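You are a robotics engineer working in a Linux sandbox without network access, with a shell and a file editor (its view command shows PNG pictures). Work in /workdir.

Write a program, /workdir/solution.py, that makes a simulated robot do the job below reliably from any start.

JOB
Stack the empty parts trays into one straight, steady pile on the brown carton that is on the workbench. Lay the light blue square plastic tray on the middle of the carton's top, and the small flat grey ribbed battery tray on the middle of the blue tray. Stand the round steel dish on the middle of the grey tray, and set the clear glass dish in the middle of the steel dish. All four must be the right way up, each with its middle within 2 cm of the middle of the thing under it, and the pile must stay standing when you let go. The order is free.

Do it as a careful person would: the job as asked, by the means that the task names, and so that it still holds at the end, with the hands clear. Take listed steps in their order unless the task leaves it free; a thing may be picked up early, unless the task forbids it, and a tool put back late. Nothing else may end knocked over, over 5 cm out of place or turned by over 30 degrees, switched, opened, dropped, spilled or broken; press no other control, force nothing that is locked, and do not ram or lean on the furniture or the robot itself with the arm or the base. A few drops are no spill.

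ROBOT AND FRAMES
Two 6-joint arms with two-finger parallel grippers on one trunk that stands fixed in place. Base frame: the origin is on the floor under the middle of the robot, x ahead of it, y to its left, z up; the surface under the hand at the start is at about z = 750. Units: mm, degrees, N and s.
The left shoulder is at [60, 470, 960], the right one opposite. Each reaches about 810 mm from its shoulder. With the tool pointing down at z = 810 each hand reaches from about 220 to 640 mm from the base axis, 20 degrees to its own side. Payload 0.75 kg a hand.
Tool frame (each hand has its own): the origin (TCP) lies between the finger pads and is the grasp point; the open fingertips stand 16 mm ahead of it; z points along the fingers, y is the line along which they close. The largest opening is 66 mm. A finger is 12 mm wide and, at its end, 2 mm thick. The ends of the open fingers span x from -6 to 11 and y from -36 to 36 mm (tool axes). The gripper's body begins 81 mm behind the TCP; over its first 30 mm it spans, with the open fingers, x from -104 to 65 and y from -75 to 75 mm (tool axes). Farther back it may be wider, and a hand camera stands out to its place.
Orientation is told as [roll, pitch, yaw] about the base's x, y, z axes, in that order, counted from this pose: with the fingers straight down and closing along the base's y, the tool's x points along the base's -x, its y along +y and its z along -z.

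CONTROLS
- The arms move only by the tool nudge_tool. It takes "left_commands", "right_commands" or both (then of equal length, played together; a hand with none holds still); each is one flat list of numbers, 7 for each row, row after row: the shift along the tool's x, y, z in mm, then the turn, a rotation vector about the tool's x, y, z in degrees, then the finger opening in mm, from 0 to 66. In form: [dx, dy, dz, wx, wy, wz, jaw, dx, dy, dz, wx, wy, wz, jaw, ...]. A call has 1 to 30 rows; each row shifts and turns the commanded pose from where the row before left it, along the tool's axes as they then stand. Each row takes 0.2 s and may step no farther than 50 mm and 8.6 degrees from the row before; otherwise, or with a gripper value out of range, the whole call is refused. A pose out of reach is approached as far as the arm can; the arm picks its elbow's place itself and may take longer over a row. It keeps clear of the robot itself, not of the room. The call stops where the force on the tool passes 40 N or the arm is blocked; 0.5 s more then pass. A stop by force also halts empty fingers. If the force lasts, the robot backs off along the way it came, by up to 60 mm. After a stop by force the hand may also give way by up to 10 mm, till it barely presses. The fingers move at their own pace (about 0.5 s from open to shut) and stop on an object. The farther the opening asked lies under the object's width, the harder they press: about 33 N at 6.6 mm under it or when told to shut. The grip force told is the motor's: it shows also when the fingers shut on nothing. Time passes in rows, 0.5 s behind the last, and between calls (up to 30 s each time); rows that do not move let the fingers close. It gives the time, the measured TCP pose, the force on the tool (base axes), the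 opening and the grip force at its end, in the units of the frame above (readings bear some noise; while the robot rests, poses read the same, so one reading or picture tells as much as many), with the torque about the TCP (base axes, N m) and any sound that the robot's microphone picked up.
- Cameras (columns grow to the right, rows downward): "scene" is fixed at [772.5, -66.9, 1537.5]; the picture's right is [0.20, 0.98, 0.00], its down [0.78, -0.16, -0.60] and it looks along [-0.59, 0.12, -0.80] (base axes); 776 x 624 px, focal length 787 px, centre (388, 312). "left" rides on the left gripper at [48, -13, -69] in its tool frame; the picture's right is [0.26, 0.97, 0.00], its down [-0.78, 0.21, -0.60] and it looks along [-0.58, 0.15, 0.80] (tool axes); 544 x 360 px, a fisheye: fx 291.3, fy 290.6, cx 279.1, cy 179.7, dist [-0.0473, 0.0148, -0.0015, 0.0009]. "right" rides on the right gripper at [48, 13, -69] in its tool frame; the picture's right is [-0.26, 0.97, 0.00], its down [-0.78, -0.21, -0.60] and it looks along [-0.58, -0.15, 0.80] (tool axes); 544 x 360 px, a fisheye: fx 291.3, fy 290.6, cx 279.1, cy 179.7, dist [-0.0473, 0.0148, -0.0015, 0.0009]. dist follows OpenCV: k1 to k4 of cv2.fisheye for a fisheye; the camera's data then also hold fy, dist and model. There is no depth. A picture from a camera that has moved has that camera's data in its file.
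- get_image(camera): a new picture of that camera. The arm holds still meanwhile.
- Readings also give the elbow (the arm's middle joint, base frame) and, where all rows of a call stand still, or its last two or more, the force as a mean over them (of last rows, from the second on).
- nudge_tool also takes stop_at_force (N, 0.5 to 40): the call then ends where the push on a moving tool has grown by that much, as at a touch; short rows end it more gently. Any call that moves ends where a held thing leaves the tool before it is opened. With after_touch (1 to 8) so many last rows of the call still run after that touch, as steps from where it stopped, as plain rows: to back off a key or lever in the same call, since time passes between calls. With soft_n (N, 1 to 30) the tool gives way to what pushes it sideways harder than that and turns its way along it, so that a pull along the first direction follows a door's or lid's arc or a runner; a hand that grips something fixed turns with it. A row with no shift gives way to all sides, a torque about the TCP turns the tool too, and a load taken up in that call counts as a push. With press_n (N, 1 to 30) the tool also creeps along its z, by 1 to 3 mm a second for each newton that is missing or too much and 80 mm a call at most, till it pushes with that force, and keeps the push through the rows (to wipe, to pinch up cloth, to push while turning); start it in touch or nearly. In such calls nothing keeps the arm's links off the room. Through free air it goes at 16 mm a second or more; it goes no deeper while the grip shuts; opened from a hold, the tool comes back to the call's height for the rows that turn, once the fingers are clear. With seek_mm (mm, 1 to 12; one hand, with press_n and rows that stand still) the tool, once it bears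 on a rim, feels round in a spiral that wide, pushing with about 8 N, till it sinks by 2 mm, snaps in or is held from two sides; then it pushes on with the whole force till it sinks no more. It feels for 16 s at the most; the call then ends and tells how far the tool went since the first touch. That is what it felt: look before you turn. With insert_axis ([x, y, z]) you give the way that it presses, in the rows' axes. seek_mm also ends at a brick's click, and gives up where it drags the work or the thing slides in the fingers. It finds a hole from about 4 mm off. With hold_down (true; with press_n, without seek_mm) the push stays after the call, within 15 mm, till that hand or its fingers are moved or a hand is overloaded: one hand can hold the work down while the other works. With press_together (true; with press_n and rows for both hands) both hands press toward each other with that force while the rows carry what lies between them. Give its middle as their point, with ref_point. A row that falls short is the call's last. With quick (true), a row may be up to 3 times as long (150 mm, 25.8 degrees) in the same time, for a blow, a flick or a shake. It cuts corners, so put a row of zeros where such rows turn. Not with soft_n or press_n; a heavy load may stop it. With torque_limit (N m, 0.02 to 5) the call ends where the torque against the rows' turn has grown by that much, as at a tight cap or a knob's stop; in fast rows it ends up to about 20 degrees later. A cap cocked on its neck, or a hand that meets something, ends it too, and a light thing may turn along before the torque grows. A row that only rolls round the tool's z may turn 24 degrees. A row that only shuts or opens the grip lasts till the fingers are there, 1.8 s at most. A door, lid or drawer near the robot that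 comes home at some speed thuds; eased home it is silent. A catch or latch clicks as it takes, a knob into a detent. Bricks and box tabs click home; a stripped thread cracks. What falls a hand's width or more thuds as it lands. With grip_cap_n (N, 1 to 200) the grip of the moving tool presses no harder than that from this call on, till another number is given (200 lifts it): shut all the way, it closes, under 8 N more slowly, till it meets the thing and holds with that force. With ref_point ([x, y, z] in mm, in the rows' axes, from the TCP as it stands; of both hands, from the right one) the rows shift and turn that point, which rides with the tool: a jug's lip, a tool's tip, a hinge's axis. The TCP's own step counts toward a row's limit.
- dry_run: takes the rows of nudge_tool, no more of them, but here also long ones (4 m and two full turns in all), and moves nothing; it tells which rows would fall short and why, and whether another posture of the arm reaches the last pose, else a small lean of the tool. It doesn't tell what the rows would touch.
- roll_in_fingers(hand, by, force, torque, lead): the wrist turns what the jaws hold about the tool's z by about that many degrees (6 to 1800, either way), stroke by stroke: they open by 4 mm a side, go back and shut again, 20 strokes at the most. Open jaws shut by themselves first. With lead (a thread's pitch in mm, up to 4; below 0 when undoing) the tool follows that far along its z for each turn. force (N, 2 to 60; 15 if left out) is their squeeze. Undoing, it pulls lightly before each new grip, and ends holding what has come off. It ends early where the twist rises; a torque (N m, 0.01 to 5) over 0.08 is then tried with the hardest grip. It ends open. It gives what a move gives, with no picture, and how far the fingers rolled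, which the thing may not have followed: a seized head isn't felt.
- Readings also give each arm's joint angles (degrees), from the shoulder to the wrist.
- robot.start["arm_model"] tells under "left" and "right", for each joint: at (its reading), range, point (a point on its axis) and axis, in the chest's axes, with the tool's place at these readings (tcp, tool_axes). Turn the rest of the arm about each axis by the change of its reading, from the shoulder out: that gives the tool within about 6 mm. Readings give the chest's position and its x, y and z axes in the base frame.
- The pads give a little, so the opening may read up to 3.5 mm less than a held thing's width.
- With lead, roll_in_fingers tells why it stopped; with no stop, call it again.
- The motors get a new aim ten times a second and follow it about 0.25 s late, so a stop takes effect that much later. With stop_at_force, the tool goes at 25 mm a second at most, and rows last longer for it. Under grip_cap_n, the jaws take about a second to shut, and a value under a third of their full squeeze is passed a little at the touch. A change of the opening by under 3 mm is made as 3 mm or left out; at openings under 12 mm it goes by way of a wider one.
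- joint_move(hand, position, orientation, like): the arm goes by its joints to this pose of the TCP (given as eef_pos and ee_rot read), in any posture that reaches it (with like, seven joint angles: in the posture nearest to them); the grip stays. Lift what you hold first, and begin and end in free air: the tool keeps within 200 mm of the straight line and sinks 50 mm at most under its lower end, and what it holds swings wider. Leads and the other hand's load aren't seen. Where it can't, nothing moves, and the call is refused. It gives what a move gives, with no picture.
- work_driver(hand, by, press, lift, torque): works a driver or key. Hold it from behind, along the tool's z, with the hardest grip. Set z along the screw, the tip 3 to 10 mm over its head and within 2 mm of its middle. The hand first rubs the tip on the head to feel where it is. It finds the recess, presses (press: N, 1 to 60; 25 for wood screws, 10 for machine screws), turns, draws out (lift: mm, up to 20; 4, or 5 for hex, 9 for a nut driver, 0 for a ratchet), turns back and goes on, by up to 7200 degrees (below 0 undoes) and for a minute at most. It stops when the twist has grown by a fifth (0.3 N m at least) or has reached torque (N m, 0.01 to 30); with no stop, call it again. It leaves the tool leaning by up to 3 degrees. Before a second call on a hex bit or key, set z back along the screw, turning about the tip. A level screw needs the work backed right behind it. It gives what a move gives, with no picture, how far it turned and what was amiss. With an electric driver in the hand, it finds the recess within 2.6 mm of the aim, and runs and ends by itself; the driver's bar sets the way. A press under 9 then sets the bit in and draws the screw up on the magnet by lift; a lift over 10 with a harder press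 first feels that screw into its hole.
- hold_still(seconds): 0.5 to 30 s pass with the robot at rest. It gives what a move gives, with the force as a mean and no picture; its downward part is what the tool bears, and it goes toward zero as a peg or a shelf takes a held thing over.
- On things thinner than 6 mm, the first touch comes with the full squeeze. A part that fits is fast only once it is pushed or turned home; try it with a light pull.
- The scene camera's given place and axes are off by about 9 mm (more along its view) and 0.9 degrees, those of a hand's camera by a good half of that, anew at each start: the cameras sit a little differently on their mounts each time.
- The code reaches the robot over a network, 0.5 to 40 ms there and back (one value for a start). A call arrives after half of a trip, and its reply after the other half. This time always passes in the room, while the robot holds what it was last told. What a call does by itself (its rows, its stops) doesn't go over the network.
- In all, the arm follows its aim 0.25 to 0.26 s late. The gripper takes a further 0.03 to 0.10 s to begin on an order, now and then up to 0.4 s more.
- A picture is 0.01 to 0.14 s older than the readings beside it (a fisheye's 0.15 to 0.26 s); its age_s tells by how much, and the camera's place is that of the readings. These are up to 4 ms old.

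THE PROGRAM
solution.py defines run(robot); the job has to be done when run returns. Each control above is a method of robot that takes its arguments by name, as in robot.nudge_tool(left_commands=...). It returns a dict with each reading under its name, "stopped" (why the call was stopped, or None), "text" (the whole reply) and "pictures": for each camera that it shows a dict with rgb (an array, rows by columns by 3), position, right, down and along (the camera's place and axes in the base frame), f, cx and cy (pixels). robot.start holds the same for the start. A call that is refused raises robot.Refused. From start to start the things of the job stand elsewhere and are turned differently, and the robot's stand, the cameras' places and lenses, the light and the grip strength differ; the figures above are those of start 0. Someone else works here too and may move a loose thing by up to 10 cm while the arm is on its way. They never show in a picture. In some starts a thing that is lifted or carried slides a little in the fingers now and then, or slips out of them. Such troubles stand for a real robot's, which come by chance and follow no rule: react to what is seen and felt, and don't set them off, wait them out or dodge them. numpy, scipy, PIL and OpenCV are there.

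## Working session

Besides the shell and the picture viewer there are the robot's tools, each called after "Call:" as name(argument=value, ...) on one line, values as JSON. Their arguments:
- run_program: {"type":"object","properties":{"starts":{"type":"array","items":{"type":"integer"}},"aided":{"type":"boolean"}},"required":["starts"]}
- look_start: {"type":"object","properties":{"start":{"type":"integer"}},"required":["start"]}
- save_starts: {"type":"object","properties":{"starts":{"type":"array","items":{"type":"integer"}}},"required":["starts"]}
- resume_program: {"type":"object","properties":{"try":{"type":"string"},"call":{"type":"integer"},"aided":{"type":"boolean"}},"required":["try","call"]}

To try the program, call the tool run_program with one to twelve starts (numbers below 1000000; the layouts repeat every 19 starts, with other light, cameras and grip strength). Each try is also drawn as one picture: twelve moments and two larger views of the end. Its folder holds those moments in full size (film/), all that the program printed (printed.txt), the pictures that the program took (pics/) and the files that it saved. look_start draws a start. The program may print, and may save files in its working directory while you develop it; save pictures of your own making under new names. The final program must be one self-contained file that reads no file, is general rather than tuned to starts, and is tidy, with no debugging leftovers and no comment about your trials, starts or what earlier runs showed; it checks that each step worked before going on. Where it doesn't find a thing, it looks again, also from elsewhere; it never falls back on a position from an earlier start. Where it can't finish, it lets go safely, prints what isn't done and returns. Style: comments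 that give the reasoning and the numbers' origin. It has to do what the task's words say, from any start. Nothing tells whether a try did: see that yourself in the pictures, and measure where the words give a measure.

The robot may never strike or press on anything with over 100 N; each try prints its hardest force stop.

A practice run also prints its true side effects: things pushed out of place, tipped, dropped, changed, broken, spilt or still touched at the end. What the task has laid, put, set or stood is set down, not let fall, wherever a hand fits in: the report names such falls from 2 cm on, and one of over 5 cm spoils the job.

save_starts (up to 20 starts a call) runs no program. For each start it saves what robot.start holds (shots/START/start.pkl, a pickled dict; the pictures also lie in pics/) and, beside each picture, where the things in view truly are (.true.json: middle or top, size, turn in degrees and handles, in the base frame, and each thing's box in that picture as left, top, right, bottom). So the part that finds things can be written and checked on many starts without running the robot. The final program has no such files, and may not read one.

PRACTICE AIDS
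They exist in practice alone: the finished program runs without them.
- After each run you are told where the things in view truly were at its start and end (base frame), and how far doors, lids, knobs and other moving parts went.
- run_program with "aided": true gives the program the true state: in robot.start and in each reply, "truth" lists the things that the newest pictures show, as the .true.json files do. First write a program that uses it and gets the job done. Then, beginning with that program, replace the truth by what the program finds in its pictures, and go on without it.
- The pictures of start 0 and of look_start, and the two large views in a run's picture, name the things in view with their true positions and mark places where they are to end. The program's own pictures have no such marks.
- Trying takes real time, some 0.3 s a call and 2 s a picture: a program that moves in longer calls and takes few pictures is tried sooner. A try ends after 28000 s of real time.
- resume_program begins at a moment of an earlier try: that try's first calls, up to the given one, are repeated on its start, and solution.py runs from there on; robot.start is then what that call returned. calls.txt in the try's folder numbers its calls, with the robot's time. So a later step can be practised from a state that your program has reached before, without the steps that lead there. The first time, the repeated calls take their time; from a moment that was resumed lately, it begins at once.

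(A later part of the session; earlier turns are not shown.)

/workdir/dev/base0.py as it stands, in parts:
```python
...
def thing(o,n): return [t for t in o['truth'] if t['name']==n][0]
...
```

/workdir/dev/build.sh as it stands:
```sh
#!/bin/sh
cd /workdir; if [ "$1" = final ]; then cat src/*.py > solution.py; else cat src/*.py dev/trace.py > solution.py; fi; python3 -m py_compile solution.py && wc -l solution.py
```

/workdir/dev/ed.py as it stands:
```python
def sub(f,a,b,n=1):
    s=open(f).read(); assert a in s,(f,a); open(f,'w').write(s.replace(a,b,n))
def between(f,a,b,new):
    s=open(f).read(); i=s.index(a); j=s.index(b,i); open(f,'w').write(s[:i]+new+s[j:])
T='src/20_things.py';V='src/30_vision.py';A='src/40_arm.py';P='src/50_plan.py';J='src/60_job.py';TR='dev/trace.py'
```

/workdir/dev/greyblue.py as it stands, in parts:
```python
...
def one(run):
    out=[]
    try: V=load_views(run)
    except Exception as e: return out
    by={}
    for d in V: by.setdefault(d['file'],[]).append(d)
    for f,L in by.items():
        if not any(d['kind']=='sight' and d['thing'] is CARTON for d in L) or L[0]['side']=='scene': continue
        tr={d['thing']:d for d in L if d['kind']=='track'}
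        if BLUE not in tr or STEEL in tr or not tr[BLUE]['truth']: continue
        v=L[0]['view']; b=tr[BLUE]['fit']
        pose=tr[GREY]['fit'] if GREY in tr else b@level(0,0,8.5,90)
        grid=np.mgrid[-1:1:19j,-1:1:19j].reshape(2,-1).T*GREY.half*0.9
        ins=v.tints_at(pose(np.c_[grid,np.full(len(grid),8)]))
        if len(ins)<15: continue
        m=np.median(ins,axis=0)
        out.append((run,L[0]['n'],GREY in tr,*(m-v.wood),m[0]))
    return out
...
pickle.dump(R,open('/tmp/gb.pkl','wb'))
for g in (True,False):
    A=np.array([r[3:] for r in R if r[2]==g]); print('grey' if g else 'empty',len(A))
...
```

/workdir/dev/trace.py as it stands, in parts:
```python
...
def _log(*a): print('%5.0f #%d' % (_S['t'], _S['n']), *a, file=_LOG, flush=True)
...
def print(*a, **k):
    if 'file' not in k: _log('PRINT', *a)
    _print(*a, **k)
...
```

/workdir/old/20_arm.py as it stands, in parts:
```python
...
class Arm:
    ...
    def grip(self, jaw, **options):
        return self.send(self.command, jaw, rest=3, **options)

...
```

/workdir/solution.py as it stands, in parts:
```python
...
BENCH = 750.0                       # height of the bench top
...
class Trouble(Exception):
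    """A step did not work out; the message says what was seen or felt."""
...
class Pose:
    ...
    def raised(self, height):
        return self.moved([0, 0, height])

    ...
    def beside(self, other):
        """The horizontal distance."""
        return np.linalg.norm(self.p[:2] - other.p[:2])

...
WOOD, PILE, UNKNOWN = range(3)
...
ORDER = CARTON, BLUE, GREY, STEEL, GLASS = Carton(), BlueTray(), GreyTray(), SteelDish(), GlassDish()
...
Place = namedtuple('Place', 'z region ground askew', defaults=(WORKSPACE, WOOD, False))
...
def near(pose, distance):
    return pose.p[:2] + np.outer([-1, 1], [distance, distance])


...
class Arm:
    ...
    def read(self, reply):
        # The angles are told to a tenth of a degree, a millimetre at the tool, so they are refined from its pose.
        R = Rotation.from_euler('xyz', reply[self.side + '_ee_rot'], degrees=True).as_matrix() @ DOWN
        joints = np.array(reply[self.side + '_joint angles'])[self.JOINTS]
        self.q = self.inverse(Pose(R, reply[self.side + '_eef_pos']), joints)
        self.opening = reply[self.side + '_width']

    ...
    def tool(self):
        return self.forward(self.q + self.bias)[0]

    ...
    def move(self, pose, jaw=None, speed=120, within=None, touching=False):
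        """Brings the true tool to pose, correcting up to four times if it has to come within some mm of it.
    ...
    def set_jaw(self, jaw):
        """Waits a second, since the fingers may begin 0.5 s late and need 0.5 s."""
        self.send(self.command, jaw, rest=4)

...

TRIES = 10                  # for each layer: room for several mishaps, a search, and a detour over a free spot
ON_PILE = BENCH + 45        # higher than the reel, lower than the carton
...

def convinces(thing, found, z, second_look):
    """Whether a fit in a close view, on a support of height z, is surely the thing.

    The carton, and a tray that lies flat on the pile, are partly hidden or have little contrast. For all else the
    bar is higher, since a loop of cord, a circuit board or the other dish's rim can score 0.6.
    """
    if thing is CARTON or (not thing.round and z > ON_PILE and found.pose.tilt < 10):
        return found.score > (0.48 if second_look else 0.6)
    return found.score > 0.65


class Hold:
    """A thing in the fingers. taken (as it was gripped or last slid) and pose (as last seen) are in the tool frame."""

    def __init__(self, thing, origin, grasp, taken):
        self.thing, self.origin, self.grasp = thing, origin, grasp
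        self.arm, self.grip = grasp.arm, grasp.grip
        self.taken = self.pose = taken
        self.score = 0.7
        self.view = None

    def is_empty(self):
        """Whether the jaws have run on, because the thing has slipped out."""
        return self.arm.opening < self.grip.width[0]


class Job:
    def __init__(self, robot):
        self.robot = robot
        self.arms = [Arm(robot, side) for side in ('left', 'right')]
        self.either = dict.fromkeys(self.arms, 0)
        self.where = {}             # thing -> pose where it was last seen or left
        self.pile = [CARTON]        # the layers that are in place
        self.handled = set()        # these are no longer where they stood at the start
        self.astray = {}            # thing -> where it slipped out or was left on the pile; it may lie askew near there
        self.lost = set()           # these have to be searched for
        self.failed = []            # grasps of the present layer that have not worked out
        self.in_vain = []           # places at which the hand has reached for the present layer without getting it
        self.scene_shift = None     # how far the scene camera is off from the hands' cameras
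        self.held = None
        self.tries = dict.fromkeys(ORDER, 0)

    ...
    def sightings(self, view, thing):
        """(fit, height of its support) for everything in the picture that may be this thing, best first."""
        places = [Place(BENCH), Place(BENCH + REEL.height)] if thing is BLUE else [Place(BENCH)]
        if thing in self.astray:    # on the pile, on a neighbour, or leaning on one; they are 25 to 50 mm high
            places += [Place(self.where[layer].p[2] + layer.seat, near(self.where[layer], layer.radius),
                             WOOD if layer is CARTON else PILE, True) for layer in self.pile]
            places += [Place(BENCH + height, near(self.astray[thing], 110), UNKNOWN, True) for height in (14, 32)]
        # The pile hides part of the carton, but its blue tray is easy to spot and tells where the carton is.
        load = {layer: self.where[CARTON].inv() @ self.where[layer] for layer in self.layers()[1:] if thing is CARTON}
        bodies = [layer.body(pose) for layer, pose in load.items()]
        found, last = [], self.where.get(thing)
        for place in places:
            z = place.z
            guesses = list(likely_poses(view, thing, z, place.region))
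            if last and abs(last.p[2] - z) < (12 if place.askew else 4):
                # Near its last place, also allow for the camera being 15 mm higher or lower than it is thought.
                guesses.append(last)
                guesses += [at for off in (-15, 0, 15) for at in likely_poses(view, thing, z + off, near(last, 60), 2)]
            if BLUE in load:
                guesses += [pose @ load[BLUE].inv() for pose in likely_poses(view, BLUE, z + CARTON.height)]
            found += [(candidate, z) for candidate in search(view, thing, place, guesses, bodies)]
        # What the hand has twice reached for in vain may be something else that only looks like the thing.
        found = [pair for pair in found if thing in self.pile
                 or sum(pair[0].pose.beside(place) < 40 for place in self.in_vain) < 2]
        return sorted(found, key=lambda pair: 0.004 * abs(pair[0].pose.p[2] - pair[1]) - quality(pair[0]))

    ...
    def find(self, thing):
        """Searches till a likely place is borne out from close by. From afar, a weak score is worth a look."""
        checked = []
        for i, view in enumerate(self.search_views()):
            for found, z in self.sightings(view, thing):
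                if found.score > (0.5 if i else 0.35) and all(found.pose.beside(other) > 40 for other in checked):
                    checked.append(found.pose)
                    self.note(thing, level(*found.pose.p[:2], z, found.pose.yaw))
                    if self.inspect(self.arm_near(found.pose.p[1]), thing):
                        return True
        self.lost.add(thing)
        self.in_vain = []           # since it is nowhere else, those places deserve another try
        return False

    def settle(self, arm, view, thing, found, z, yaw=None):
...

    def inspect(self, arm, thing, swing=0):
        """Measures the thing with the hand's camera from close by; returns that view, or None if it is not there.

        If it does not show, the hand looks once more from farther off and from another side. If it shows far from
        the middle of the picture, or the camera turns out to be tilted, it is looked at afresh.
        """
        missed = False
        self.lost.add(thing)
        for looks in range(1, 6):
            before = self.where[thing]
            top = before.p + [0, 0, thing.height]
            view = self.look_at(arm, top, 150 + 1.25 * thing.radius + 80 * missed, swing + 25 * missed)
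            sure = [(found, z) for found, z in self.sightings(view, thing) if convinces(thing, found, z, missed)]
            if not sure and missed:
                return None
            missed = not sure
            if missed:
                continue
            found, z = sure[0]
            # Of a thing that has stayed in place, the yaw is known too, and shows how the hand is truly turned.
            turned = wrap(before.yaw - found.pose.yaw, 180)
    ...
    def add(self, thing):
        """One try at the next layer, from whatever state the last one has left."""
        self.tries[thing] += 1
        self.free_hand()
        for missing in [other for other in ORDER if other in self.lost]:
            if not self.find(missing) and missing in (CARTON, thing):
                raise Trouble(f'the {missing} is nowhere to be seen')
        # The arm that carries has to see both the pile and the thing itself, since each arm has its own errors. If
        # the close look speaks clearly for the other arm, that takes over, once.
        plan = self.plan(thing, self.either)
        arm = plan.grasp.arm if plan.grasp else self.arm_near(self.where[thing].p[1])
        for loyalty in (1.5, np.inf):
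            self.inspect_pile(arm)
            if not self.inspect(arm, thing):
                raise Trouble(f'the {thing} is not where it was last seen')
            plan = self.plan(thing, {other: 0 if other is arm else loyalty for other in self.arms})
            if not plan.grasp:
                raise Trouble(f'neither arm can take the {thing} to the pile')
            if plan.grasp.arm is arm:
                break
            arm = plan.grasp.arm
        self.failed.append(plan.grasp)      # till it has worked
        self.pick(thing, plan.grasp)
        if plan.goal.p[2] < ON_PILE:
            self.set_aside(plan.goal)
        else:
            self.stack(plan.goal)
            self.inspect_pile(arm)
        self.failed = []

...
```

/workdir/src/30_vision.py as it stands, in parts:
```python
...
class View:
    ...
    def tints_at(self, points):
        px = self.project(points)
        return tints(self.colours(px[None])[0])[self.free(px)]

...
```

```bash
cd /workdir && cp -r src old/src_v9 && cp solution.py old/solution_v9.py && python3 - <<'EOF'
exec(open('dev/ed.py').read())
between(J,'def convinces(','class Hold:','')
sub(J,"TRIES = 10  ","TRIES = 12  ")
sub(J,"""        self.in_vain = []           # places at which the hand has reached for the present layer without getting it
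""","""        self.in_vain = []           # places to which the hand has gone for the present layer without getting it
        self.searches = dict.fromkeys(ORDER, 0)     # of the whole bench, that came to nothing
""")
sub(J,"# What the hand has twice reached for in vain","# What the hand has twice gone to in vain")
sub(J,"""        self.lost.add(thing)
        self.in_vain = []           # since""","""        self.lost.add(thing)
        self.searches[thing] += 1
        self.in_vain = []           # since""")
sub(J,'''    def inspect(self, arm, thing, swing=0):''','''    def convinces(self, thing, found, z, second_look):
        """Whether a fit in a close view, on a support of height z, is surely the thing.

        The carton, and a tray that lies flat on the pile, are partly hidden or have little contrast. For all else the
        bar is higher, since a loop of cord, a circuit board or the other dish's rim can score 0.6. It comes down only
        when the whole bench has shown nothing better.
        """
        if thing is CARTON or (not thing.round and z > ON_PILE and found.pose.tilt < 10):
            return found.score > (0.48 if second_look else 0.6)
        return found.score > max(0.55, 0.65 - 0.05 * self.searches[thing])

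    def inspect(self, arm, thing, swing=0):''')
sub(J,"sure = [(found, z) for found, z in self.sightings(view, thing) if convinces(thing, found, z, missed)]",
      "sure = [(found, z) for found, z in self.sightings(view, thing) if self.convinces(thing, found, z, missed)]")
sub(J,"""            self.lost.add(thing)
            return
        goals = [(origin""","""            self.lost.add(thing)
            self.in_vain = []       # the jaws did have it, so it was no look-alike
            return
        goals = [(origin""")
sub(J,"""            if not self.inspect(arm, thing):
                raise""","""            if not self.inspect(arm, thing):
                self.in_vain.append(self.where[thing])
                raise""")
EOF
sh dev/build.sh final; awk 'length>120' solution.py; for f in b c d e f; do echo "== $f"; cat dev/inject_$f.py; done
```

```text
1471 solution.py
== b

# ---- development: false belief of the pile after each pick; a first "does not sit well" for steel and glass ----
_done = set(); _sw = Job.sits_well; _st = Job.stack; _rng = np.random.default_rng(int(time.time()))
def _sits(self, thing, found):
    if thing in (STEEL, GLASS) and self.tries[thing] == 1: return False
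    return _sw(self, thing, found)
Job.sits_well = _sits
def _stack(self, goal):
    thing = self.held.thing
    if thing not in _done:
        _done.add(thing); a = _rng.uniform(0, 6.28); d = _rng.uniform(25, 80)
        c = self.where[CARTON]; new = level(c.p[0] + abs(d * np.cos(a)), c.p[1] + d * np.sin(a), c.p[2], c.yaw + _rng.uniform(-10, 10))
        shift = new @ c.inv(); _log('INJECT', new.minus(c)); self.shift_pile(shift); goal = shift @ goal
    return _st(self, goal)
Job.stack = _stack
== c

# ---- development: a first "does not sit well" for each layer ----
_sw = Job.sits_well
def _sits(self, thing, found):
    if self.tries[thing] == 1: return False
    return _sw(self, thing, found)
Job.sits_well = _sits
== d

# ---- development: each thing leaves the fingers once, unannounced, at one of the first looks over the pile ----
_rng = np.random.default_rng(int(time.time())); _when = {t: int(_rng.integers(0, 3)) for t in ORDER}; _sp = Job.sight_pile
def _drop(self, weight):
    thing, arm = self.held.thing, self.held.arm
    _when[thing] -= 1
    if _when[thing] == -1:
        _log('PRINT INJECT drop', thing, (arm.tool @ self.held.pose).p - self.where[thing.under].p)
        arm.set_jaw(66); 
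        if thing is not GREY: arm.move(arm.tool.raised(15))
        arm.set_jaw(thing.grips[0].shut)
    return _sp(self, weight)
Job.sight_pile = _drop
== e


# ---- development: each thing is let fall once or twice, from low down, on the edge of a neighbour ----
_rng = np.random.default_rng(int(time.time())); _left = {BLUE: 1, GREY: 3, STEEL: 1, GLASS: 0}; _st = Job.stack
def _drop(self, goal):
    thing, arm = self.held.thing, self.held.arm
    if _left[thing] > 0:
        _left[thing] -= 1
        now = arm.tool @ self.held.pose
        for _ in range(300):
            others = [o for o in self.where if o is not thing and (o is CARTON or o not in self.pile)]
            o = others[_rng.integers(len(others))]; at = self.where[o]; a = _rng.uniform(0, 6.28)
            r = 0
            while o.gap(at, [at.p + [r * np.cos(a), r * np.sin(a), 1]])[0] < 0: r += 2
            r += _rng.uniform(4, 22)
            p = at.p + [r * np.cos(a), r * np.sin(a), 0]
            p[2] = max(self.where[l].p[2] + l.height for l in self.where if l is not thing and self.where[l].beside(level(*p)) < l.radius + thing.radius) + 6
            pose = level(*p, now.yaw + arm.azimuth(p) - arm.azimuth(now.p))
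            if 300 < p[0] < 500 and strain(arm, self.over(pose, 0)) < 3 and easy_way(arm, arm.tool, self.over(pose, 0)): break
        else: return _st(self, goal)
        self.travel(arm, self.over(pose, 0))
        _log('PRINT INJECT drop', thing, 'on', o, p)
        arm.set_jaw(min(66, arm.opening + 24)); arm.move(arm.tool.raised(35), speed=40); arm.set_jaw(thing.grips[0].shut)
        raise Trouble('injected')
    return _st(self, goal)
Job.stack = _drop
== f


# ---- development: the grey tray is gripped beyond its middle ----
GREY.grips = [GREY.grips[0]._replace(backs=[-15])]
```

```bash
cd /workdir && cat > dev/inject_j.py <<'EOF'


# ---- development: each thing slips out several times in a row just after it is lifted; the glass shows poorly ----
_rng = np.random.default_rng(int(time.time())); _pk = Job.pick
_left = {BLUE: int(_rng.integers(0, 3)), GREY: 3, STEEL: int(_rng.integers(2, 4)), GLASS: int(_rng.integers(0, 3))}
_ch = Job.confirm_hold; _fresh = [False]
def _pick(self, thing, grasp):
    _fresh[0] = True
    return _pk(self, thing, grasp)
def _confirm(self):
    first, _fresh[0] = _fresh[0], False
    thing, arm = self.held.thing, self.held.arm
    if first and _left[thing] > 0:
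        _left[thing] -= 1
        _log('PRINT INJECT slip', thing)
        arm.set_jaw(min(66, arm.opening + 24)); arm.move(arm.tool.raised(25), speed=40); arm.set_jaw(self.held.grip.shut)
        raise Trouble('injected slip')
    return _ch(self)
Job.pick, Job.confirm_hold = _pick, _confirm
EOF
sh dev/build.sh && cat dev/inject_j.py >> solution.py; cat dev/sum.py
```

```text
1564 solution.py
"""compact summary of runs: python3 dev/sum.py 012 [-v]"""
import sys,glob,re,numpy as np
def vec(s): return np.array([float(x) for x in s.split()])
for d in sorted(glob.glob(f'/workdir/runs/{sys.argv[1]}*'),key=lambda d:int(d.split('start')[-1])):
    L=open(d+'/log.txt').read().split('\n'); print('==',d.split('/')[-1],[l for l in L if l.strip()][-1].strip())
    hold=None;rel=None;n=0;plan='';sc={};pile=''
    for l in L:
        t=l.split(None,2)
        if len(t)<3 or not t[1].startswith('#'):
            if l.strip(): print('   ',l[:200])
            continue
        c,b=t[1],t[2]
        m=re.match(r'(hold[*+]?|track|sight) (carton|\w+ \w+) ([\d.]+) ([\d.]+).*?(?:err|at) \[(.*?)\](?: yaw (\S+) tilt (\S+))?',b)
        if b.startswith('PLAN'): plan=' '.join(b.split()[1:2]+b.split()[3:8])+(' RELAY' if ' 750. ]' in b or '750.]' in b else '')
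        elif b=='pick': n=0;sc={};pick=None
        elif m:
            e=vec(m[5]); sc.setdefault(m[1][:4]+m[2][:2],[]).append(float(m[3]))
            if m[1]=='hold': hold=(e,m[7],c,float(m[3]))
            elif m[1].startswith('hold'):
                if float(m[3])>hold[3]+0.06: print('   ',c,'slid from %.2f'%hold[3],re.sub(' +',' ',b)[:110]); hold=(e,m[7],c)
            elif m[1]=='track' and hold and hold[2]==c: rel=(hold[0]-e)[:2];n+=1; tilt=hold[1]; hold=(*hold[:2],None)
        elif b=='lower' and rel is not None: print('  ',c,plan,'| looks',n,'rel',rel.round(1),'tilt',tilt,'|',' '.join('%s %.2f'%(k,min(v)) for k,v in sc.items())); rel=None
        elif b.startswith(('PRINT','STOPPED','force','INJECT ','NO INJ','find')): print('   ',c,b[:150])
        elif b.startswith('PILE'): pile=b
    P=re.findall(r'(\w+) +\[(.*?)\] t(\d+)',pile); p=[vec(x[1]) for x in P]
    print('   END',' '.join('%s %.0f z%.1f t%s'%(P[i][0],np.linalg.norm((p[i]-p[i-1])[:2]),p[i][2],P[i][2]) for i in range(1,len(P))))
```

Call:
run_program(starts=[325,237,241,248], aided=true)

```text
start 325: the program ran to its end; ended at 479 s after 269 calls; force stops 0; side effects: none; picture: runs/050_start325/film.png
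truly, at the start (base frame, mm): board holder middle [500.0, 220.0, 797.0], turned 180.0 degrees; sensor board carton middle [520.0, 0.0, 775.0], turned 180.0 degrees; battery tray middle [501.0, -142.0, 754.0], turned 180.0 degrees; steel parts dish middle [332.0, -191.0, 763.0], turned -171.0 degrees; glass dish middle [394.0, -8.0, 766.0], turned 38.0 degrees; solder wire dispenser middle [586.0, -178.0, 758.0], turned 2.0 degrees; sensor board middle [670.0, -180.0, 756.0], turned -96.0 degrees; controller board middle [670.0, -50.0, 758.0], turned -83.0 degrees; soldering iron cord middle [671.0, -388.0, 757.0]; fume extractor switch middle [803.0, -213.0, 883.0], turned to -12.0 degrees (shut -12.0, open 12.0); soldering iron middle [777.0, -290.0, 794.0], turned -90.0 degrees
truly, at the end (base frame, mm): board holder middle [522.0, 1.0, 807.0], turned 119.0 degrees; sensor board carton middle [520.0, 0.0, 775.0], turned 180.0 degrees; battery tray middle [518.0, 1.0, 813.0], turned -150.0 degrees; steel parts dish middle [522.0, 4.0, 830.0], turned -113.0 degrees; glass dish middle [522.0, 4.0, 848.0], turned 25.0 degrees; wire reel middle [500.0, 220.0, 770.0], turned 180.0 degrees; cartridge fuse middle [595.0, -550.0, 753.0], turned -11.0 degrees; solder wire dispenser middle [586.0, -178.0, 758.0], turned 2.0 degrees; magnifying glass middle [670.0, 450.0, 759.0], turned -160.0 degrees; cartridge fuse middle [595.0, -600.0, 753.0], turned -11.0 degrees; soldering iron cord middle [671.0, -388.0, 757.0]
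truly, parts that move: fume extractor switch turns from -12 (shut) to 12 (open) degrees: -12 at the start, -12 to -12 on the way, -12 at the end; extractor rotor turns from 0 (shut) to 360 (open) degrees: 0 at the start, 0 to 0 on the way, 0 at the end
Trouble: injected slip.
Trouble: injected slip.
Trouble: injected slip.
Trouble: injected slip.
Trouble: injected slip.
Trouble: the steel dish is no longer under the hand.
Trouble: injected slip.

start 237: the program ran to its end; ended at 671 s after 370 calls; force stops 0; side effects: none; picture: runs/050_start237/film.png
truly, at the start (base frame, mm): board holder middle [500.0, 320.0, 797.0], turned 180.0 degrees; sensor board carton middle [420.0, 152.0, 775.0], turned 95.0 degrees; battery tray middle [366.0, -44.0, 754.0], turned 180.0 degrees; steel parts dish middle [454.0, -284.0, 763.0], turned 76.0 degrees; glass dish middle [371.0, 310.0, 766.0], turned 154.0 degrees; solder wire dispenser middle [586.0, -78.0, 758.0], turned 2.0 degrees; wire reel middle [500.0, 320.0, 770.0], turned 180.0 degrees; sensor board middle [670.0, -80.0, 756.0], turned -96.0 degrees; controller board middle [670.0, 50.0, 758.0], turned -83.0 degrees; soldering iron cord middle [671.0, -288.0, 757.0]; soldering iron middle [777.0, -190.0, 794.0], turned -90.0 degrees; fume extractor switch middle [803.0, -113.0, 883.0], turned to -12.0 degrees (shut -12.0, open 12.0); cartridge fuse middle [595.0, -450.0, 753.0], turned -11.0 degrees
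truly, at the end (base frame, mm): board holder middle [420.0, 152.0, 807.0], turned 95.0 degrees; sensor board carton middle [420.0, 152.0, 775.0], turned 95.0 degrees; battery tray middle [414.0, 152.0, 813.0], turned -176.0 degrees; steel parts dish middle [415.0, 155.0, 830.0], turned -168.0 degrees; glass dish middle [415.0, 155.0, 848.0], turned 177.0 degrees; wire reel middle [500.0, 320.0, 770.0], turned 180.0 degrees; cartridge fuse middle [595.0, -450.0, 753.0], turned -11.0 degrees; cartridge fuse middle [595.0, -500.0, 753.0], turned -11.0 degrees; leather desk pad middle [474.0, -688.0, 751.0], turned -179.0 degrees; magnifying glass middle [670.0, 550.0, 759.0], turned -160.0 degrees; usb stick middle [639.0, -541.0, 754.0], turned -110.0 degrees; soldering iron cord middle [671.0, -288.0, 757.0]; rechargeable battery middle [700.0, -390.0, 757.0], turned 180.0 degrees
truly, parts that move: fume extractor switch turns from -12 (shut) to 12 (open) degrees: -12 at the start, -12 to -12 on the way, -12 at the end; temperature knob turns from 0 (shut) to 240 (open) degrees: 0 at the start, 0 to 0 on the way, 0 at the end
Trouble: injected slip.
Trouble: injected slip.
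Trouble: injected slip.
Trouble: injected slip.
Trouble: injected slip.
Trouble: injected slip.
Trouble: injected slip.
Trouble: injected slip.
Trouble: injected slip.
Trouble: injected slip.

start 241: the program ran to its end; ended at 542 s after 295 calls; force stops 0; side effects: none; picture: runs/050_start241/film.png
truly, at the start (base frame, mm): board holder middle [500.0, 220.0, 797.0], turned 180.0 degrees; sensor board carton middle [467.0, 5.0, 775.0], turned -165.0 degrees; battery tray middle [455.0, -153.0, 754.0], turned 180.0 degrees; steel parts dish middle [342.0, -262.0, 763.0], turned 90.0 degrees; glass dish middle [321.0, 139.0, 766.0], turned 36.0 degrees; wire reel middle [500.0, 220.0, 770.0], turned 180.0 degrees; solder wire dispenser middle [586.0, -178.0, 758.0], turned 2.0 degrees; cross screwdriver middle [690.0, 135.0, 765.0], turned -175.0 degrees; magnifying glass middle [670.0, 450.0, 759.0], turned -160.0 degrees; controller board middle [670.0, -50.0, 758.0], turned -83.0 degrees; sensor board middle [670.0, -180.0, 756.0], turned -96.0 degrees; antistatic brush middle [772.0, 60.0, 756.0], turned -172.0 degrees; soldering iron cord middle [671.0, -388.0, 757.0]
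truly, at the end (base frame, mm): board holder middle [468.0, 4.0, 807.0], turned 105.0 degrees; sensor board carton middle [467.0, 5.0, 775.0], turned -165.0 degrees; battery tray middle [463.0, 6.0, 813.0], turned -164.0 degrees; steel parts dish middle [463.0, 10.0, 830.0], turned 147.0 degrees; glass dish middle [463.0, 10.0, 848.0], turned -48.0 degrees; wire reel middle [500.0, 220.0, 770.0], turned 180.0 degrees; cartridge fuse middle [595.0, -550.0, 753.0], turned -11.0 degrees; magnifying glass middle [670.0, 450.0, 759.0], turned -160.0 degrees; solder wire dispenser middle [586.0, -178.0, 758.0], turned 2.0 degrees; cartridge fuse middle [595.0, -600.0, 753.0], turned -11.0 degrees; soldering iron cord middle [671.0, -388.0, 757.0]
truly, parts that move: fume extractor switch turns from -12 (shut) to 12 (open) degrees: -12 at the start, -12 to -12 on the way, -12 at the end; extractor rotor turns from 0 (shut) to 360 (open) degrees: 0 at the start, 0 to 0 on the way, 0 at the end
Trouble: injected slip.
Trouble: the grey tray is no longer under the hand.
Trouble: injected slip.
Trouble: injected slip.
Trouble: injected slip.
Trouble: injected slip.
Trouble: injected slip.
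Trouble: injected slip.

start 248: the program ran to its end; ended at 554 s after 305 calls; force stops 0; side effects: none; picture: runs/050_start248/film.png
truly, at the start (base frame, mm): board holder middle [400.0, 320.0, 797.0], turned 180.0 degrees; sensor board carton middle [435.0, 67.0, 775.0], turned 92.0 degrees; battery tray middle [287.0, -80.0, 754.0], turned 180.0 degrees; steel parts dish middle [431.0, -207.0, 763.0], turned 91.0 degrees; glass dish middle [260.0, 85.0, 766.0], turned 139.0 degrees; solder wire dispenser middle [486.0, -78.0, 758.0], turned 2.0 degrees; wire reel middle [400.0, 320.0, 770.0], turned 180.0 degrees; sensor board middle [570.0, -80.0, 756.0], turned -96.0 degrees; soldering iron cord middle [571.0, -288.0, 757.0]; soldering iron middle [677.0, -190.0, 794.0], turned -90.0 degrees; fume extractor switch middle [703.0, -113.0, 883.0], turned to -12.0 degrees (shut -12.0, open 12.0); cross screwdriver middle [590.0, 235.0, 765.0], turned -175.0 degrees; controller board middle [570.0, 50.0, 758.0], turned -83.0 degrees; antistatic brush middle [672.0, 160.0, 756.0], turned -172.0 degrees; soldering iron stand middle [705.0, -190.0, 779.0], turned 180.0 degrees; rechargeable battery middle [600.0, -390.0, 757.0], turned 180.0 degrees
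truly, at the end (base frame, mm): board holder middle [436.0, 68.0, 807.0], turned -178.0 degrees; sensor board carton middle [435.0, 67.0, 775.0], turned 92.0 degrees; battery tray middle [434.0, 66.0, 813.0], turned -89.0 degrees; steel parts dish middle [434.0, 67.0, 830.0], turned -160.0 degrees; glass dish middle [434.0, 67.0, 848.0], turned -146.0 degrees; wire reel middle [400.0, 320.0, 770.0], turned 180.0 degrees; cartridge fuse middle [495.0, -450.0, 753.0], turned -11.0 degrees; cartridge fuse middle [495.0, -500.0, 753.0], turned -11.0 degrees; usb stick middle [539.0, -541.0, 754.0], turned -110.0 degrees; magnifying glass middle [570.0, 550.0, 759.0], turned -160.0 degrees; soldering iron cord middle [571.0, -288.0, 757.0]; rechargeable battery middle [600.0, -390.0, 757.0], turned 180.0 degrees; leather desk pad middle [374.0, -688.0, 751.0], turned -179.0 degrees; rechargeable battery middle [580.0, -580.0, 757.0], turned 180.0 degrees; rechargeable battery middle [600.0, -550.0, 757.0], turned 180.0 degrees; cross screwdriver middle [590.0, 235.0, 765.0], turned -175.0 degrees
truly, parts that move: fume extractor switch turns from -12 (shut) to 12 (open) degrees: -12 at the start, -12 to -12 on the way, -12 at the end; extractor rotor turns from 0 (shut) to 360 (open) degrees: 0 at the start, 0 to 0 on the way, 0 at the end; temperature knob turns from 0 (shut) to 240 (open) degrees: 0 at the start, 0 to 0 on the way, 0 at the end; soldering station switch turns from -12 (shut) to 12 (open) degrees: -12 at the start, -12 to -12 on the way, -12 at the end
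Trouble: injected slip.
Trouble: injected slip.
Trouble: injected slip.
Trouble: injected slip.
Trouble: injected slip.
Trouble: injected slip.
```

```bash
cd /workdir && python3 dev/sum.py 050 | grep -v -e INJECT -e 'injected slip' -e ' find$' | cut -c1-200; for r in 325 241; do grep -B7 -A8 'no longer' runs/050_start$r/log.txt | sed 's/  */ /g' | cut -c1-170; echo; done
```

```text
== 050_start237 671 #370 cpu 223
   #73 blue left 4.1 g0 lean 5 | looks 3 rel [ 0.8 -0.7] tilt 0.2/1 | tracbl 0.68 holdbl 0.80 tracca 0.62
    #102 force [15.1, -29.5, -4.8]
   #188 grey left 5.0 g0 lean 14 | looks 3 rel [3.1 0.3] tilt 0.6/2 | tracgr 0.70 holdgr 0.65 tracbl 0.82
    #190 slid from 0.59 hold* grey tray 0.70 0.59 s1 [-2.7 -0.1 2.9 0.1 1.8 0.1] err [ 4.7 -0.5 0.3] yaw 0 tilt 3.8/2 sp0.5
    #281 force [18.7, 28.4, -5.7]
    #282 force [17.3, 28.6, -5.1]
    #288 force [16.9, 28.6, -6.8]
   #289 steel right 6.2 g0 lean 41 | looks 3 rel [ 2.  -0.4] tilt 0.6/1 | tracst 0.83 holdst 0.77 tracbl 0.85
   #361 glass left 0.5 g0 lean 5 | looks 3 rel [1.5 0.1] tilt 0.2/1 | tracgl 0.83 holdgl 0.78 tracbl 0.80 tracst 0.54
   END blue 0 z800.0 t0 grey 6 z809.0 t0 steel 3 z817.5 t0 glass 0 z832.0 t1
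== 050_start241 542 #295 cpu 177
   #28 blue left 4.0 g0 lean 22 | looks 3 rel [-0.4 -0.4] tilt 0.5/1 | tracbl 0.81 holdbl 0.71 tracca 0.64
    #64 PRINT Trouble: the grey tray is no longer under the hand.
    #126 slid from 0.64 hold+ grey tray 0.71 0.72 s1 [-0.9 -1.1 -0.3 0.4 -1.7 -0.7] err [11.1 -0. -2.1] yaw -1 tilt 0.3/1 sp0.6
    #128 force [21.2, 30.6, -2.2]
    #129 force [19.4, 27.6, -2.7]
   #133 grey right 5.9 g0 lean 22 | looks 3 rel [2.9 0.3] tilt 0.1/1 | tracgr 0.71 holdgr 0.64 tracbl 0.79
    #136 slid from 0.64 hold* grey tray 0.77 0.60 s1 [-1.6 -0.1 2.5 -0.7 2.8 -0.2] err [10.7 1. 0.4] yaw -1 tilt 2.3/1 sp0.6
   #230 steel right 1.5 g0 lean 5 | looks 3 rel [1.8 0.1] tilt 0.5/1 | tracst 0.75 holdst 0.77 tracbl 0.83
    #278 slid from 0.24 hold* glass dish 0.66 0.49 s1 [ 0.5 -3.6 -3.1 -6.1 -0.2 -1. ] err [ 1.1 -0.6 0.4] yaw 0 tilt 6.4/5 sp1.7
   #286 glass left 2.1 g0 lean 22 | looks 3 rel [ 1.8 -0.8] tilt 0.5/2 | tracgl 0.70 holdgl 0.24 tracbl 0.91 tracst 0.68
   END blue 1 z800.0 t0 grey 5 z809.0 t0 steel 4 z817.5 t0 glass 0 z832.0 t1
== 050_start248 554 #305 cpu 168
   #23 blue left 5.6 g0 lean 5 | looks 3 rel [0.5 0. ] tilt 0.2/0 | tracbl 0.71 holdbl 0.60 tracca 0.53
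    #161 slid from 0.61 hold* grey tray 0.73 0.72 s1 [ 0.9 -1. -1.1 2.4 0.5 -0.3] err [-7.6 8.3 -3.1] yaw 1 tilt 0.5/2 sp0.7
   #169 grey right 5.1 g0 lean 29 | looks 3 rel [1.3 4.2] tilt 0.8/2 | tracgr 0.76 holdgr 0.61 tracbl 0.81
   #239 steel right 1.9 g0 lean 14 | looks 3 rel [1.5 0.1] tilt 0.3/2 | tracst 0.87 holdst 0.84 tracbl 0.87
   #296 glass left 1.4 g0 lean 14 | looks 3 rel [1.1 0.2] tilt 0.1/1 | tracgl 0.78 holdgl 0.79 tracbl 0.78 tracst 0.45
   END blue 1 z800.0 t0 grey 3 z809.0 t0 steel 1 z817.5 t0 glass 0 z832.0 t1
== 050_start325 479 #269 cpu 169
   #45 blue left 8.6 g0 lean 29 | looks 3 rel [-1.1  0.7] tilt 2.5/2 | tracbl 0.73 holdbl 0.60 tracca 0.66
   #141 grey right 6.0 g0 lean 29 | looks 3 rel [3.2 0.5] tilt 0.5/1 | tracgr 0.68 holdgr 0.66 tracbl 0.87
    #177 PRINT Trouble: the steel dish is no longer under the hand.
   #224 steel right 2.3 g0 lean 5 | looks 3 rel [-0.2  0.9] tilt 0.2/1 | tracst 0.76 holdst 0.74 tracbl 0.85
    #260 slid from 0.65 hold+ glass dish 0.72 0.34 s0 [ 1.1 -1.9 2.6 0.3 -0. -0.2] err [-1.3 1.3 -1. ] yaw 0 tilt 0.5/2 sp2.5
   #260 glass left 2.8 g0 lean 29 | looks 3 rel [0.4 0.1] tilt 0.5/2 | tracgl 0.70 holdgl 0.65 tracbl 0.86 tracst 0.48
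   END blue 2 z800.0 t0 grey 4 z809.0 t0 steel 5 z817.5 t0 glass 0 z832.0 t2
 314 #172 track blue tray 0.81 0.76 s1 [-0.4 -0.6 0.2 -0.1 0.9 -0. ] err [-1.1 1.1 0.2] yaw 0 tilt 0.9/0 sp0.9
 314 #172 track grey tray 0.70 1.00 s3 [ 0.5 0.4 -0.6 -0.7 1.3 -0. ] err [ 0.4 3.1 -1.1] yaw 0 tilt 1.4/0 sp1.1
 314 #172 PILE carto [520. 0. 750.] t0 blue [522. 1. 800.] t0 grey [519. 2. 809.] t0
 320 #174 sight steel dish 0.83 1.00 z750 err [-5. -1.4 -1.5] yaw 0 tilt 0.4/0 | 0.83 1.00 z816 err [163.1 257.3 70.8] yaw 0 tilt 19.2/0
 320 #174 PLAN steel dish right 2.0 g0 lean 14 [444. -25. 58. 74.] [550. 2. 49. -60.] goal [519.4 5.1 816.5] 104
 320 #174 pick
 328 #177 track steel dish 0.23 0.84 s2 [-7.7 -2.4 0.9 1.3 -1.7 0. ] err [-33. 49.8 -0.7] yaw 0 tilt 2.2/0 sp1.5
 328 #177 PRINT Trouble: the steel dish is no longer under the hand.
 328 #177 PLAN steel dish right 2.2 g0 lean 14 [484. -17. 70. 90.] [550. 2. 49. -60.] goal [519.4 5.1 816.5] 134
 328 #177 inspect_pile
 330 #178 move [ 2.1 0.5 -1.6 -0.4 -0.3 -0.4]
 332 #180 sight carton 0.70 0.79 z750 err [-4.5 0.5 0.6] yaw 0 tilt 0.3/0 | 0.46 0.77 z750 err [-4. 9.9 -0.6] yaw -1 tilt 1.9/0
 332 #180 track blue tray 0.79 0.76 s1 [ 0.2 0.1 0. -0.1 1. -0.2] err [-3.7 0.3 0. ] yaw 0 tilt 1.0/0 sp0.9
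 332 #180 track grey tray 0.61 1.00 s6 [ 0.9 -0. 1.6 0.7 -1.9 -0.3] err [-1.5 2.2 1.1] yaw -0 tilt 2.0/0 sp1.1
 332 #180 PILE carto [520. 0. 750.] t0 blue [522. 1. 800.] t0 grey [519. 2. 809.] t0
 338 #182 sight steel dish 0.86 0.96 z750 err [-3. -3.2 -2. ] yaw 0 tilt 0.3/0 | 0.82 1.00 z816 err [135. 320.6 70.6] yaw 0 tilt 19.0/0

 108 #59 sight carton 0.71 0.80 z750 err [10.5 -0.8 0.1] yaw -0 tilt 0.6/0 | 0.56 0.75 z750 err [ 3.3 21.9 4. ] yaw 0 tilt 2.9/0
 108 #59 track blue tray 0.72 1.00 s1 [-0.6 -0.3 0.3 -0.1 0.7 -0.1] err [ 9.8 -0.4 0.3] yaw -0 tilt 0.7/0 sp0.7
 108 #59 PILE carto [467. 5. 750.] t0 blue [468. 4. 800.] t0
 113 #61 sight grey tray 0.84 1.00 z750 err [ 8.9 -0.9 -1.7] yaw -0 tilt 0.8/0 | 0.72 0.41 z800 err [ 36.5 138.4 50.3] yaw -74 tilt 1.2/0
 113 #61 PLAN grey tray right 3.7 g0 lean 22 [448. -29. 35. 69.] [561. -16. 57. 46.] goal [477.7 3.6 808.5] 15
 113 #61 pick
 122 #64 track grey tray 0.29 0.88 s2 [ 9.1 1.2 0.6 -0.3 1.6 -0.1] err [84. -4.7 -1. ] yaw -0 tilt 1.6/0 sp2.5
 122 #64 PRINT Trouble: the grey tray is no longer under the hand.
 122 #64 PLAN grey tray right 4.4 g0 lean 22 [448. -29. 35. 69.] [561. -16. 57. 46.] goal [477.7 3.6 808.5] 15
 122 #64 inspect_pile
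 124 #65 move [-0.9 -0.4 -1.7 -0.3 0.2 0.5]
 126 #67 sight carton 0.71 0.81 z750 err [ 7.2 -0.5 0.1] yaw -0 tilt 0.2/0 | 0.57 0.79 z750 err [-0.1 21.5 5.6] yaw -0 tilt 1.9/0
 126 #67 track blue tray 0.71 1.00 s1 [ 0.2 -0.2 0.3 -0.2 1. -0. ] err [ 7.4 -0.2 0.3] yaw -0 tilt 1.0/0 sp0.7
 126 #67 PILE carto [467. 5. 750.] t0 blue [468. 4. 800.] t0
 131 #69 sight grey tray 0.84 0.83 z750 err [ 7.3 0.5 -1.9] yaw -0 tilt 0.2/0 | 0.58 0.85 z750 err [ 7.7 20.9 -2. ] yaw -0 tilt 0.6/0
 137 #71 sight grey tray 0.86 1.00 z750 err [ 8.7 0.3 -2.9] yaw -0 tilt 0.7/0 | 0.70 0.82 z800 err [ 49.1 119.1 53.7] yaw -50 tilt 32.7/0
```

```bash
cd /workdir && python3 - <<'EOF'
s=open('dev/greyblue.py').read()
s=s.replace("out.append((run,L[0]['n'],GREY in tr,*(m-v.wood),m[0]))","""g2=np.mgrid[-1:1:25j,-1:1:25j].reshape(2,-1).T*BLUE.half
        allb=v.tints_at(b(np.c_[g2,np.full(len(g2),14)]))
        tg=tr[GREY]['truth'] if GREY in tr else None
        if GREY in tr and (not tg or np.hypot(*(np.array(tg['centre'][:2])-tr[BLUE]['truth']['centre'][:2]))>12): continue
        out.append((run,L[0]['n'],GREY in tr,ins,allb))""")
s=s[:s.index('for g in (True')]
open('dev/greyblue.py','w').write(s)
EOF
time python3 dev/greyblue.py; python3 - <<'EOF'
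import pickle,numpy as np
np.set_printoptions(precision=2,suppress=True)
R=pickle.load(open('/tmp/gb.pkl','rb'))
for w in ([1,0,0],[1,.5,0],[1,1,0],[1,1.5,0],[0,1,0]):
  for q in (75,85):
    X=[(np.percentile(r[4]@w,q)-np.median(r[3]@w),r[2],r[0],r[1]) for r in R]
    print(w,q,'grey',np.percentile([x[0] for x in X if x[1]],[0,2,10,50]),'empty',np.percentile([x[0] for x in X if not x[1]],[50,80,90,95,98,100]))
w=[1,1,0]
X=[(round(np.percentile(r[4]@w,80)-np.median(r[3]@w),2),r[2],r[0],r[1]) for r in R]
print(sorted(x for x in X if x[1])[:6]); print(sorted(x for x in X if not x[1])[-30:])
EOF
```

```text
[1, 0, 0] 75 grey [0.02 0.03 0.04 0.06] empty [0.02 0.04 0.06 0.12 0.19 0.24]
[1, 0, 0] 85 grey [0.05 0.06 0.08 0.12] empty [0.04 0.08 0.09 0.17 0.28 0.33]
[1, 0.5, 0] 75 grey [0.03 0.04 0.06 0.1 ] empty [0.   0.01 0.02 0.15 0.26 0.29]
[1, 0.5, 0] 85 grey [0.04 0.07 0.11 0.17] empty [0.01 0.04 0.05 0.23 0.32 0.37]
[1, 1, 0] 75 grey [0.02 0.05 0.09 0.16] empty [0.   0.01 0.02 0.2  0.28 0.39]
[1, 1, 0] 85 grey [0.03 0.09 0.16 0.25] empty [0.01 0.02 0.03 0.31 0.4  0.5 ]
[1, 1.5, 0] 75 grey [0.02 0.07 0.14 0.25] empty [0.01 0.04 0.05 0.27 0.39 0.53]
[1, 1.5, 0] 85 grey [0.07 0.12 0.23 0.37] empty [0.02 0.06 0.08 0.4  0.48 0.65]
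[0, 1, 0] 75 grey [0.04 0.07 0.11 0.17] empty [0.04 0.07 0.08 0.13 0.18 0.24]
[0, 1, 0] 85 grey [0.07 0.1  0.16 0.22] empty [0.06 0.11 0.14 0.18 0.24 0.28]
[(np.float64(0.02), True, '031_start272', 75), (np.float64(0.06), True, '033_start220', 182), (np.float64(0.07), True, '033_start208', 207), (np.float64(0.07), True, '034_start213', 138), (np.float64(0.07), True, '035_start205', 161), (np.float64(0.08), True, '031_start272', 77)]
[(np.float64(0.03), False, '035_start233', 53), (np.float64(0.03), False, '038_start240', 92), (np.float64(0.03), False, '043_start228', 35), (np.float64(0.03), False, '043_start228', 155), (np.float64(0.03), False, '050_start241', 39), (np.float64(0.03), False, '050_start241', 59), (np.float64(0.03), False, '050_start241', 67), (np.float64(0.03), False, '050_start241', 91), (np.float64(0.04), False, '030_start277', 41), (np.float64(0.05), False, '030_start272', 57), (np.float64(0.05), False, '043_start228', 77), (np.float64(0.06), False, '030_start272', 55), (np.float64(0.07), False, '031_start272', 48), (np.float64(0.2), False, '035_start233', 84), (np.float64(0.27), False, '035_start205', 100), (np.float64(0.29), False, '032_start236', 101), (np.float64(0.3), False, '032_start208', 195), (np.float64(0.32), False, '032_start208', 123), (np.float64(0.32), False, '032_start220', 105), (np.float64(0.32), False, '033_start220', 120), (np.float64(0.33), False, '032_start220', 115), (np.float64(0.33), False, '034_start205', 96), (np.float64(0.33), False, '035_start213', 107), (np.float64(0.34), False, '032_start208', 212), (np.float64(0.35), False, '032_start204', 124), (np.float64(0.35), False, '033_start208', 122), (np.float64(0.41), False, '034_start202', 100), (np.float64(0.41), False, '035_start216', 91), (np.float64(0.42), False, '034_start202',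 110), (np.float64(0.45), False, '033_start210', 121)]
real	1m33.240s
user	2m34.798s
sys	0m22.244s
```

```bash
cd /workdir && python3 - <<'EOF'
exec(open('dev/ed.py').read())
between(J,"        if thing in self.astray:    # on the pile, on a neighbour","        # The pile hides part",'''        if thing in self.astray:
            # It may be on the pile, on a neighbour (25 to 50 mm high) or leaning on one, but not above where it was
            # lost. It can have hit the carton from as far off as their two radii and the arm's run after a stop.
            lost_at = self.astray[thing]
            places += [Place(self.where[layer].p[2] + layer.seat, near(self.where[layer], layer.radius),
                             WOOD if layer is CARTON else PILE, True)
                       for layer in self.pile if lost_at.beside(self.where[CARTON]) < CARTON.radius + thing.radius + 40]
            places += [Place(BENCH + height, near(lost_at, 110), UNKNOWN, True) for height in (14, 32)]
            places = [place for place in places if place.z < lost_at.p[2] + 15]
''')
EOF
sh dev/build.sh final; awk 'length>120' solution.py; sed -n '/def sightings/,/def note/p' src/60_job.py; cat runs/*start115/printed.txt
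```

```text
1476 solution.py
    def sightings(self, view, thing):
        """(fit, height of its support) for everything in the picture that may be this thing, best first."""
        places = [Place(BENCH), Place(BENCH + REEL.height)] if thing is BLUE else [Place(BENCH)]
        if thing in self.astray:
            # It may be on the pile, on a neighbour (25 to 50 mm high) or leaning on one, but not above where it was
            # lost. It can have hit the carton from as far off as their two radii and the arm's run after a stop.
            lost_at = self.astray[thing]
            places += [Place(self.where[layer].p[2] + layer.seat, near(self.where[layer], layer.radius),
                             WOOD if layer is CARTON else PILE, True)
                       for layer in self.pile if lost_at.beside(self.where[CARTON]) < CARTON.radius + thing.radius + 40]
            places += [Place(BENCH + height, near(lost_at, 110), UNKNOWN, True) for height in (14, 32)]
            places = [place for place in places if place.z < lost_at.p[2] + 15]
        # The pile hides part of the carton, but its blue tray is easy to spot and tells where the carton is.
        load = {layer: self.where[CARTON].inv() @ self.where[layer] for layer in self.layers()[1:] if thing is CARTON}
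        bodies = [layer.body(pose) for layer, pose in load.items()]
        found, last = [], self.where.get(thing)
        for place in places:
            z = place.z
            guesses = list(likely_poses(view, thing, z, place.region))
            if last and abs(last.p[2] - z) < (12 if place.askew else 4):
                # Near its last place, also allow for the camera being 15 mm higher or lower than it is thought.
                guesses.append(last)
                guesses += [at for off in (-15, 0, 15) for at in likely_poses(view, thing, z + off, near(last, 60), 2)]
            if BLUE in load:
                guesses += [pose @ load[BLUE].inv() for pose in likely_poses(view, BLUE, z + CARTON.height)]
            found += [(candidate, z) for candidate in search(view, thing, place, guesses, bodies)]
        # What the hand has twice gone to in vain may be something else that only looks like the thing.
        found = [pair for pair in found if thing in self.pile
                 or sum(pair[0].pose.beside(place) < 40 for place in self.in_vain) < 2]
        return sorted(found, key=lambda pair: 0.004 * abs(pair[0].pose.p[2] - pair[1]) - quality(pair[0]))

    def note(self, thing, pose):
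Trouble: the right arm's move ended early (stopped in row 6 (right hand): the held thing left the tool; the commanded pose is now the measured one).
```

```bash
cd /workdir && cat > dev/inject_k.py <<'EOF'


# ---- development: the glass never scores over 0.62 in a search ----
_search = search
def search(view, thing, place, guesses, load=()):
    return [f._replace(score=f.score * 0.62 / max(f.score, 0.75)) if thing is GLASS and place.z < 790 else f for f in _search(view, thing, place, guesses, load)]
EOF
sh dev/build.sh && cat dev/inject_d.py dev/inject_k.py >> solution.py
```

```text
1569 solution.py
```

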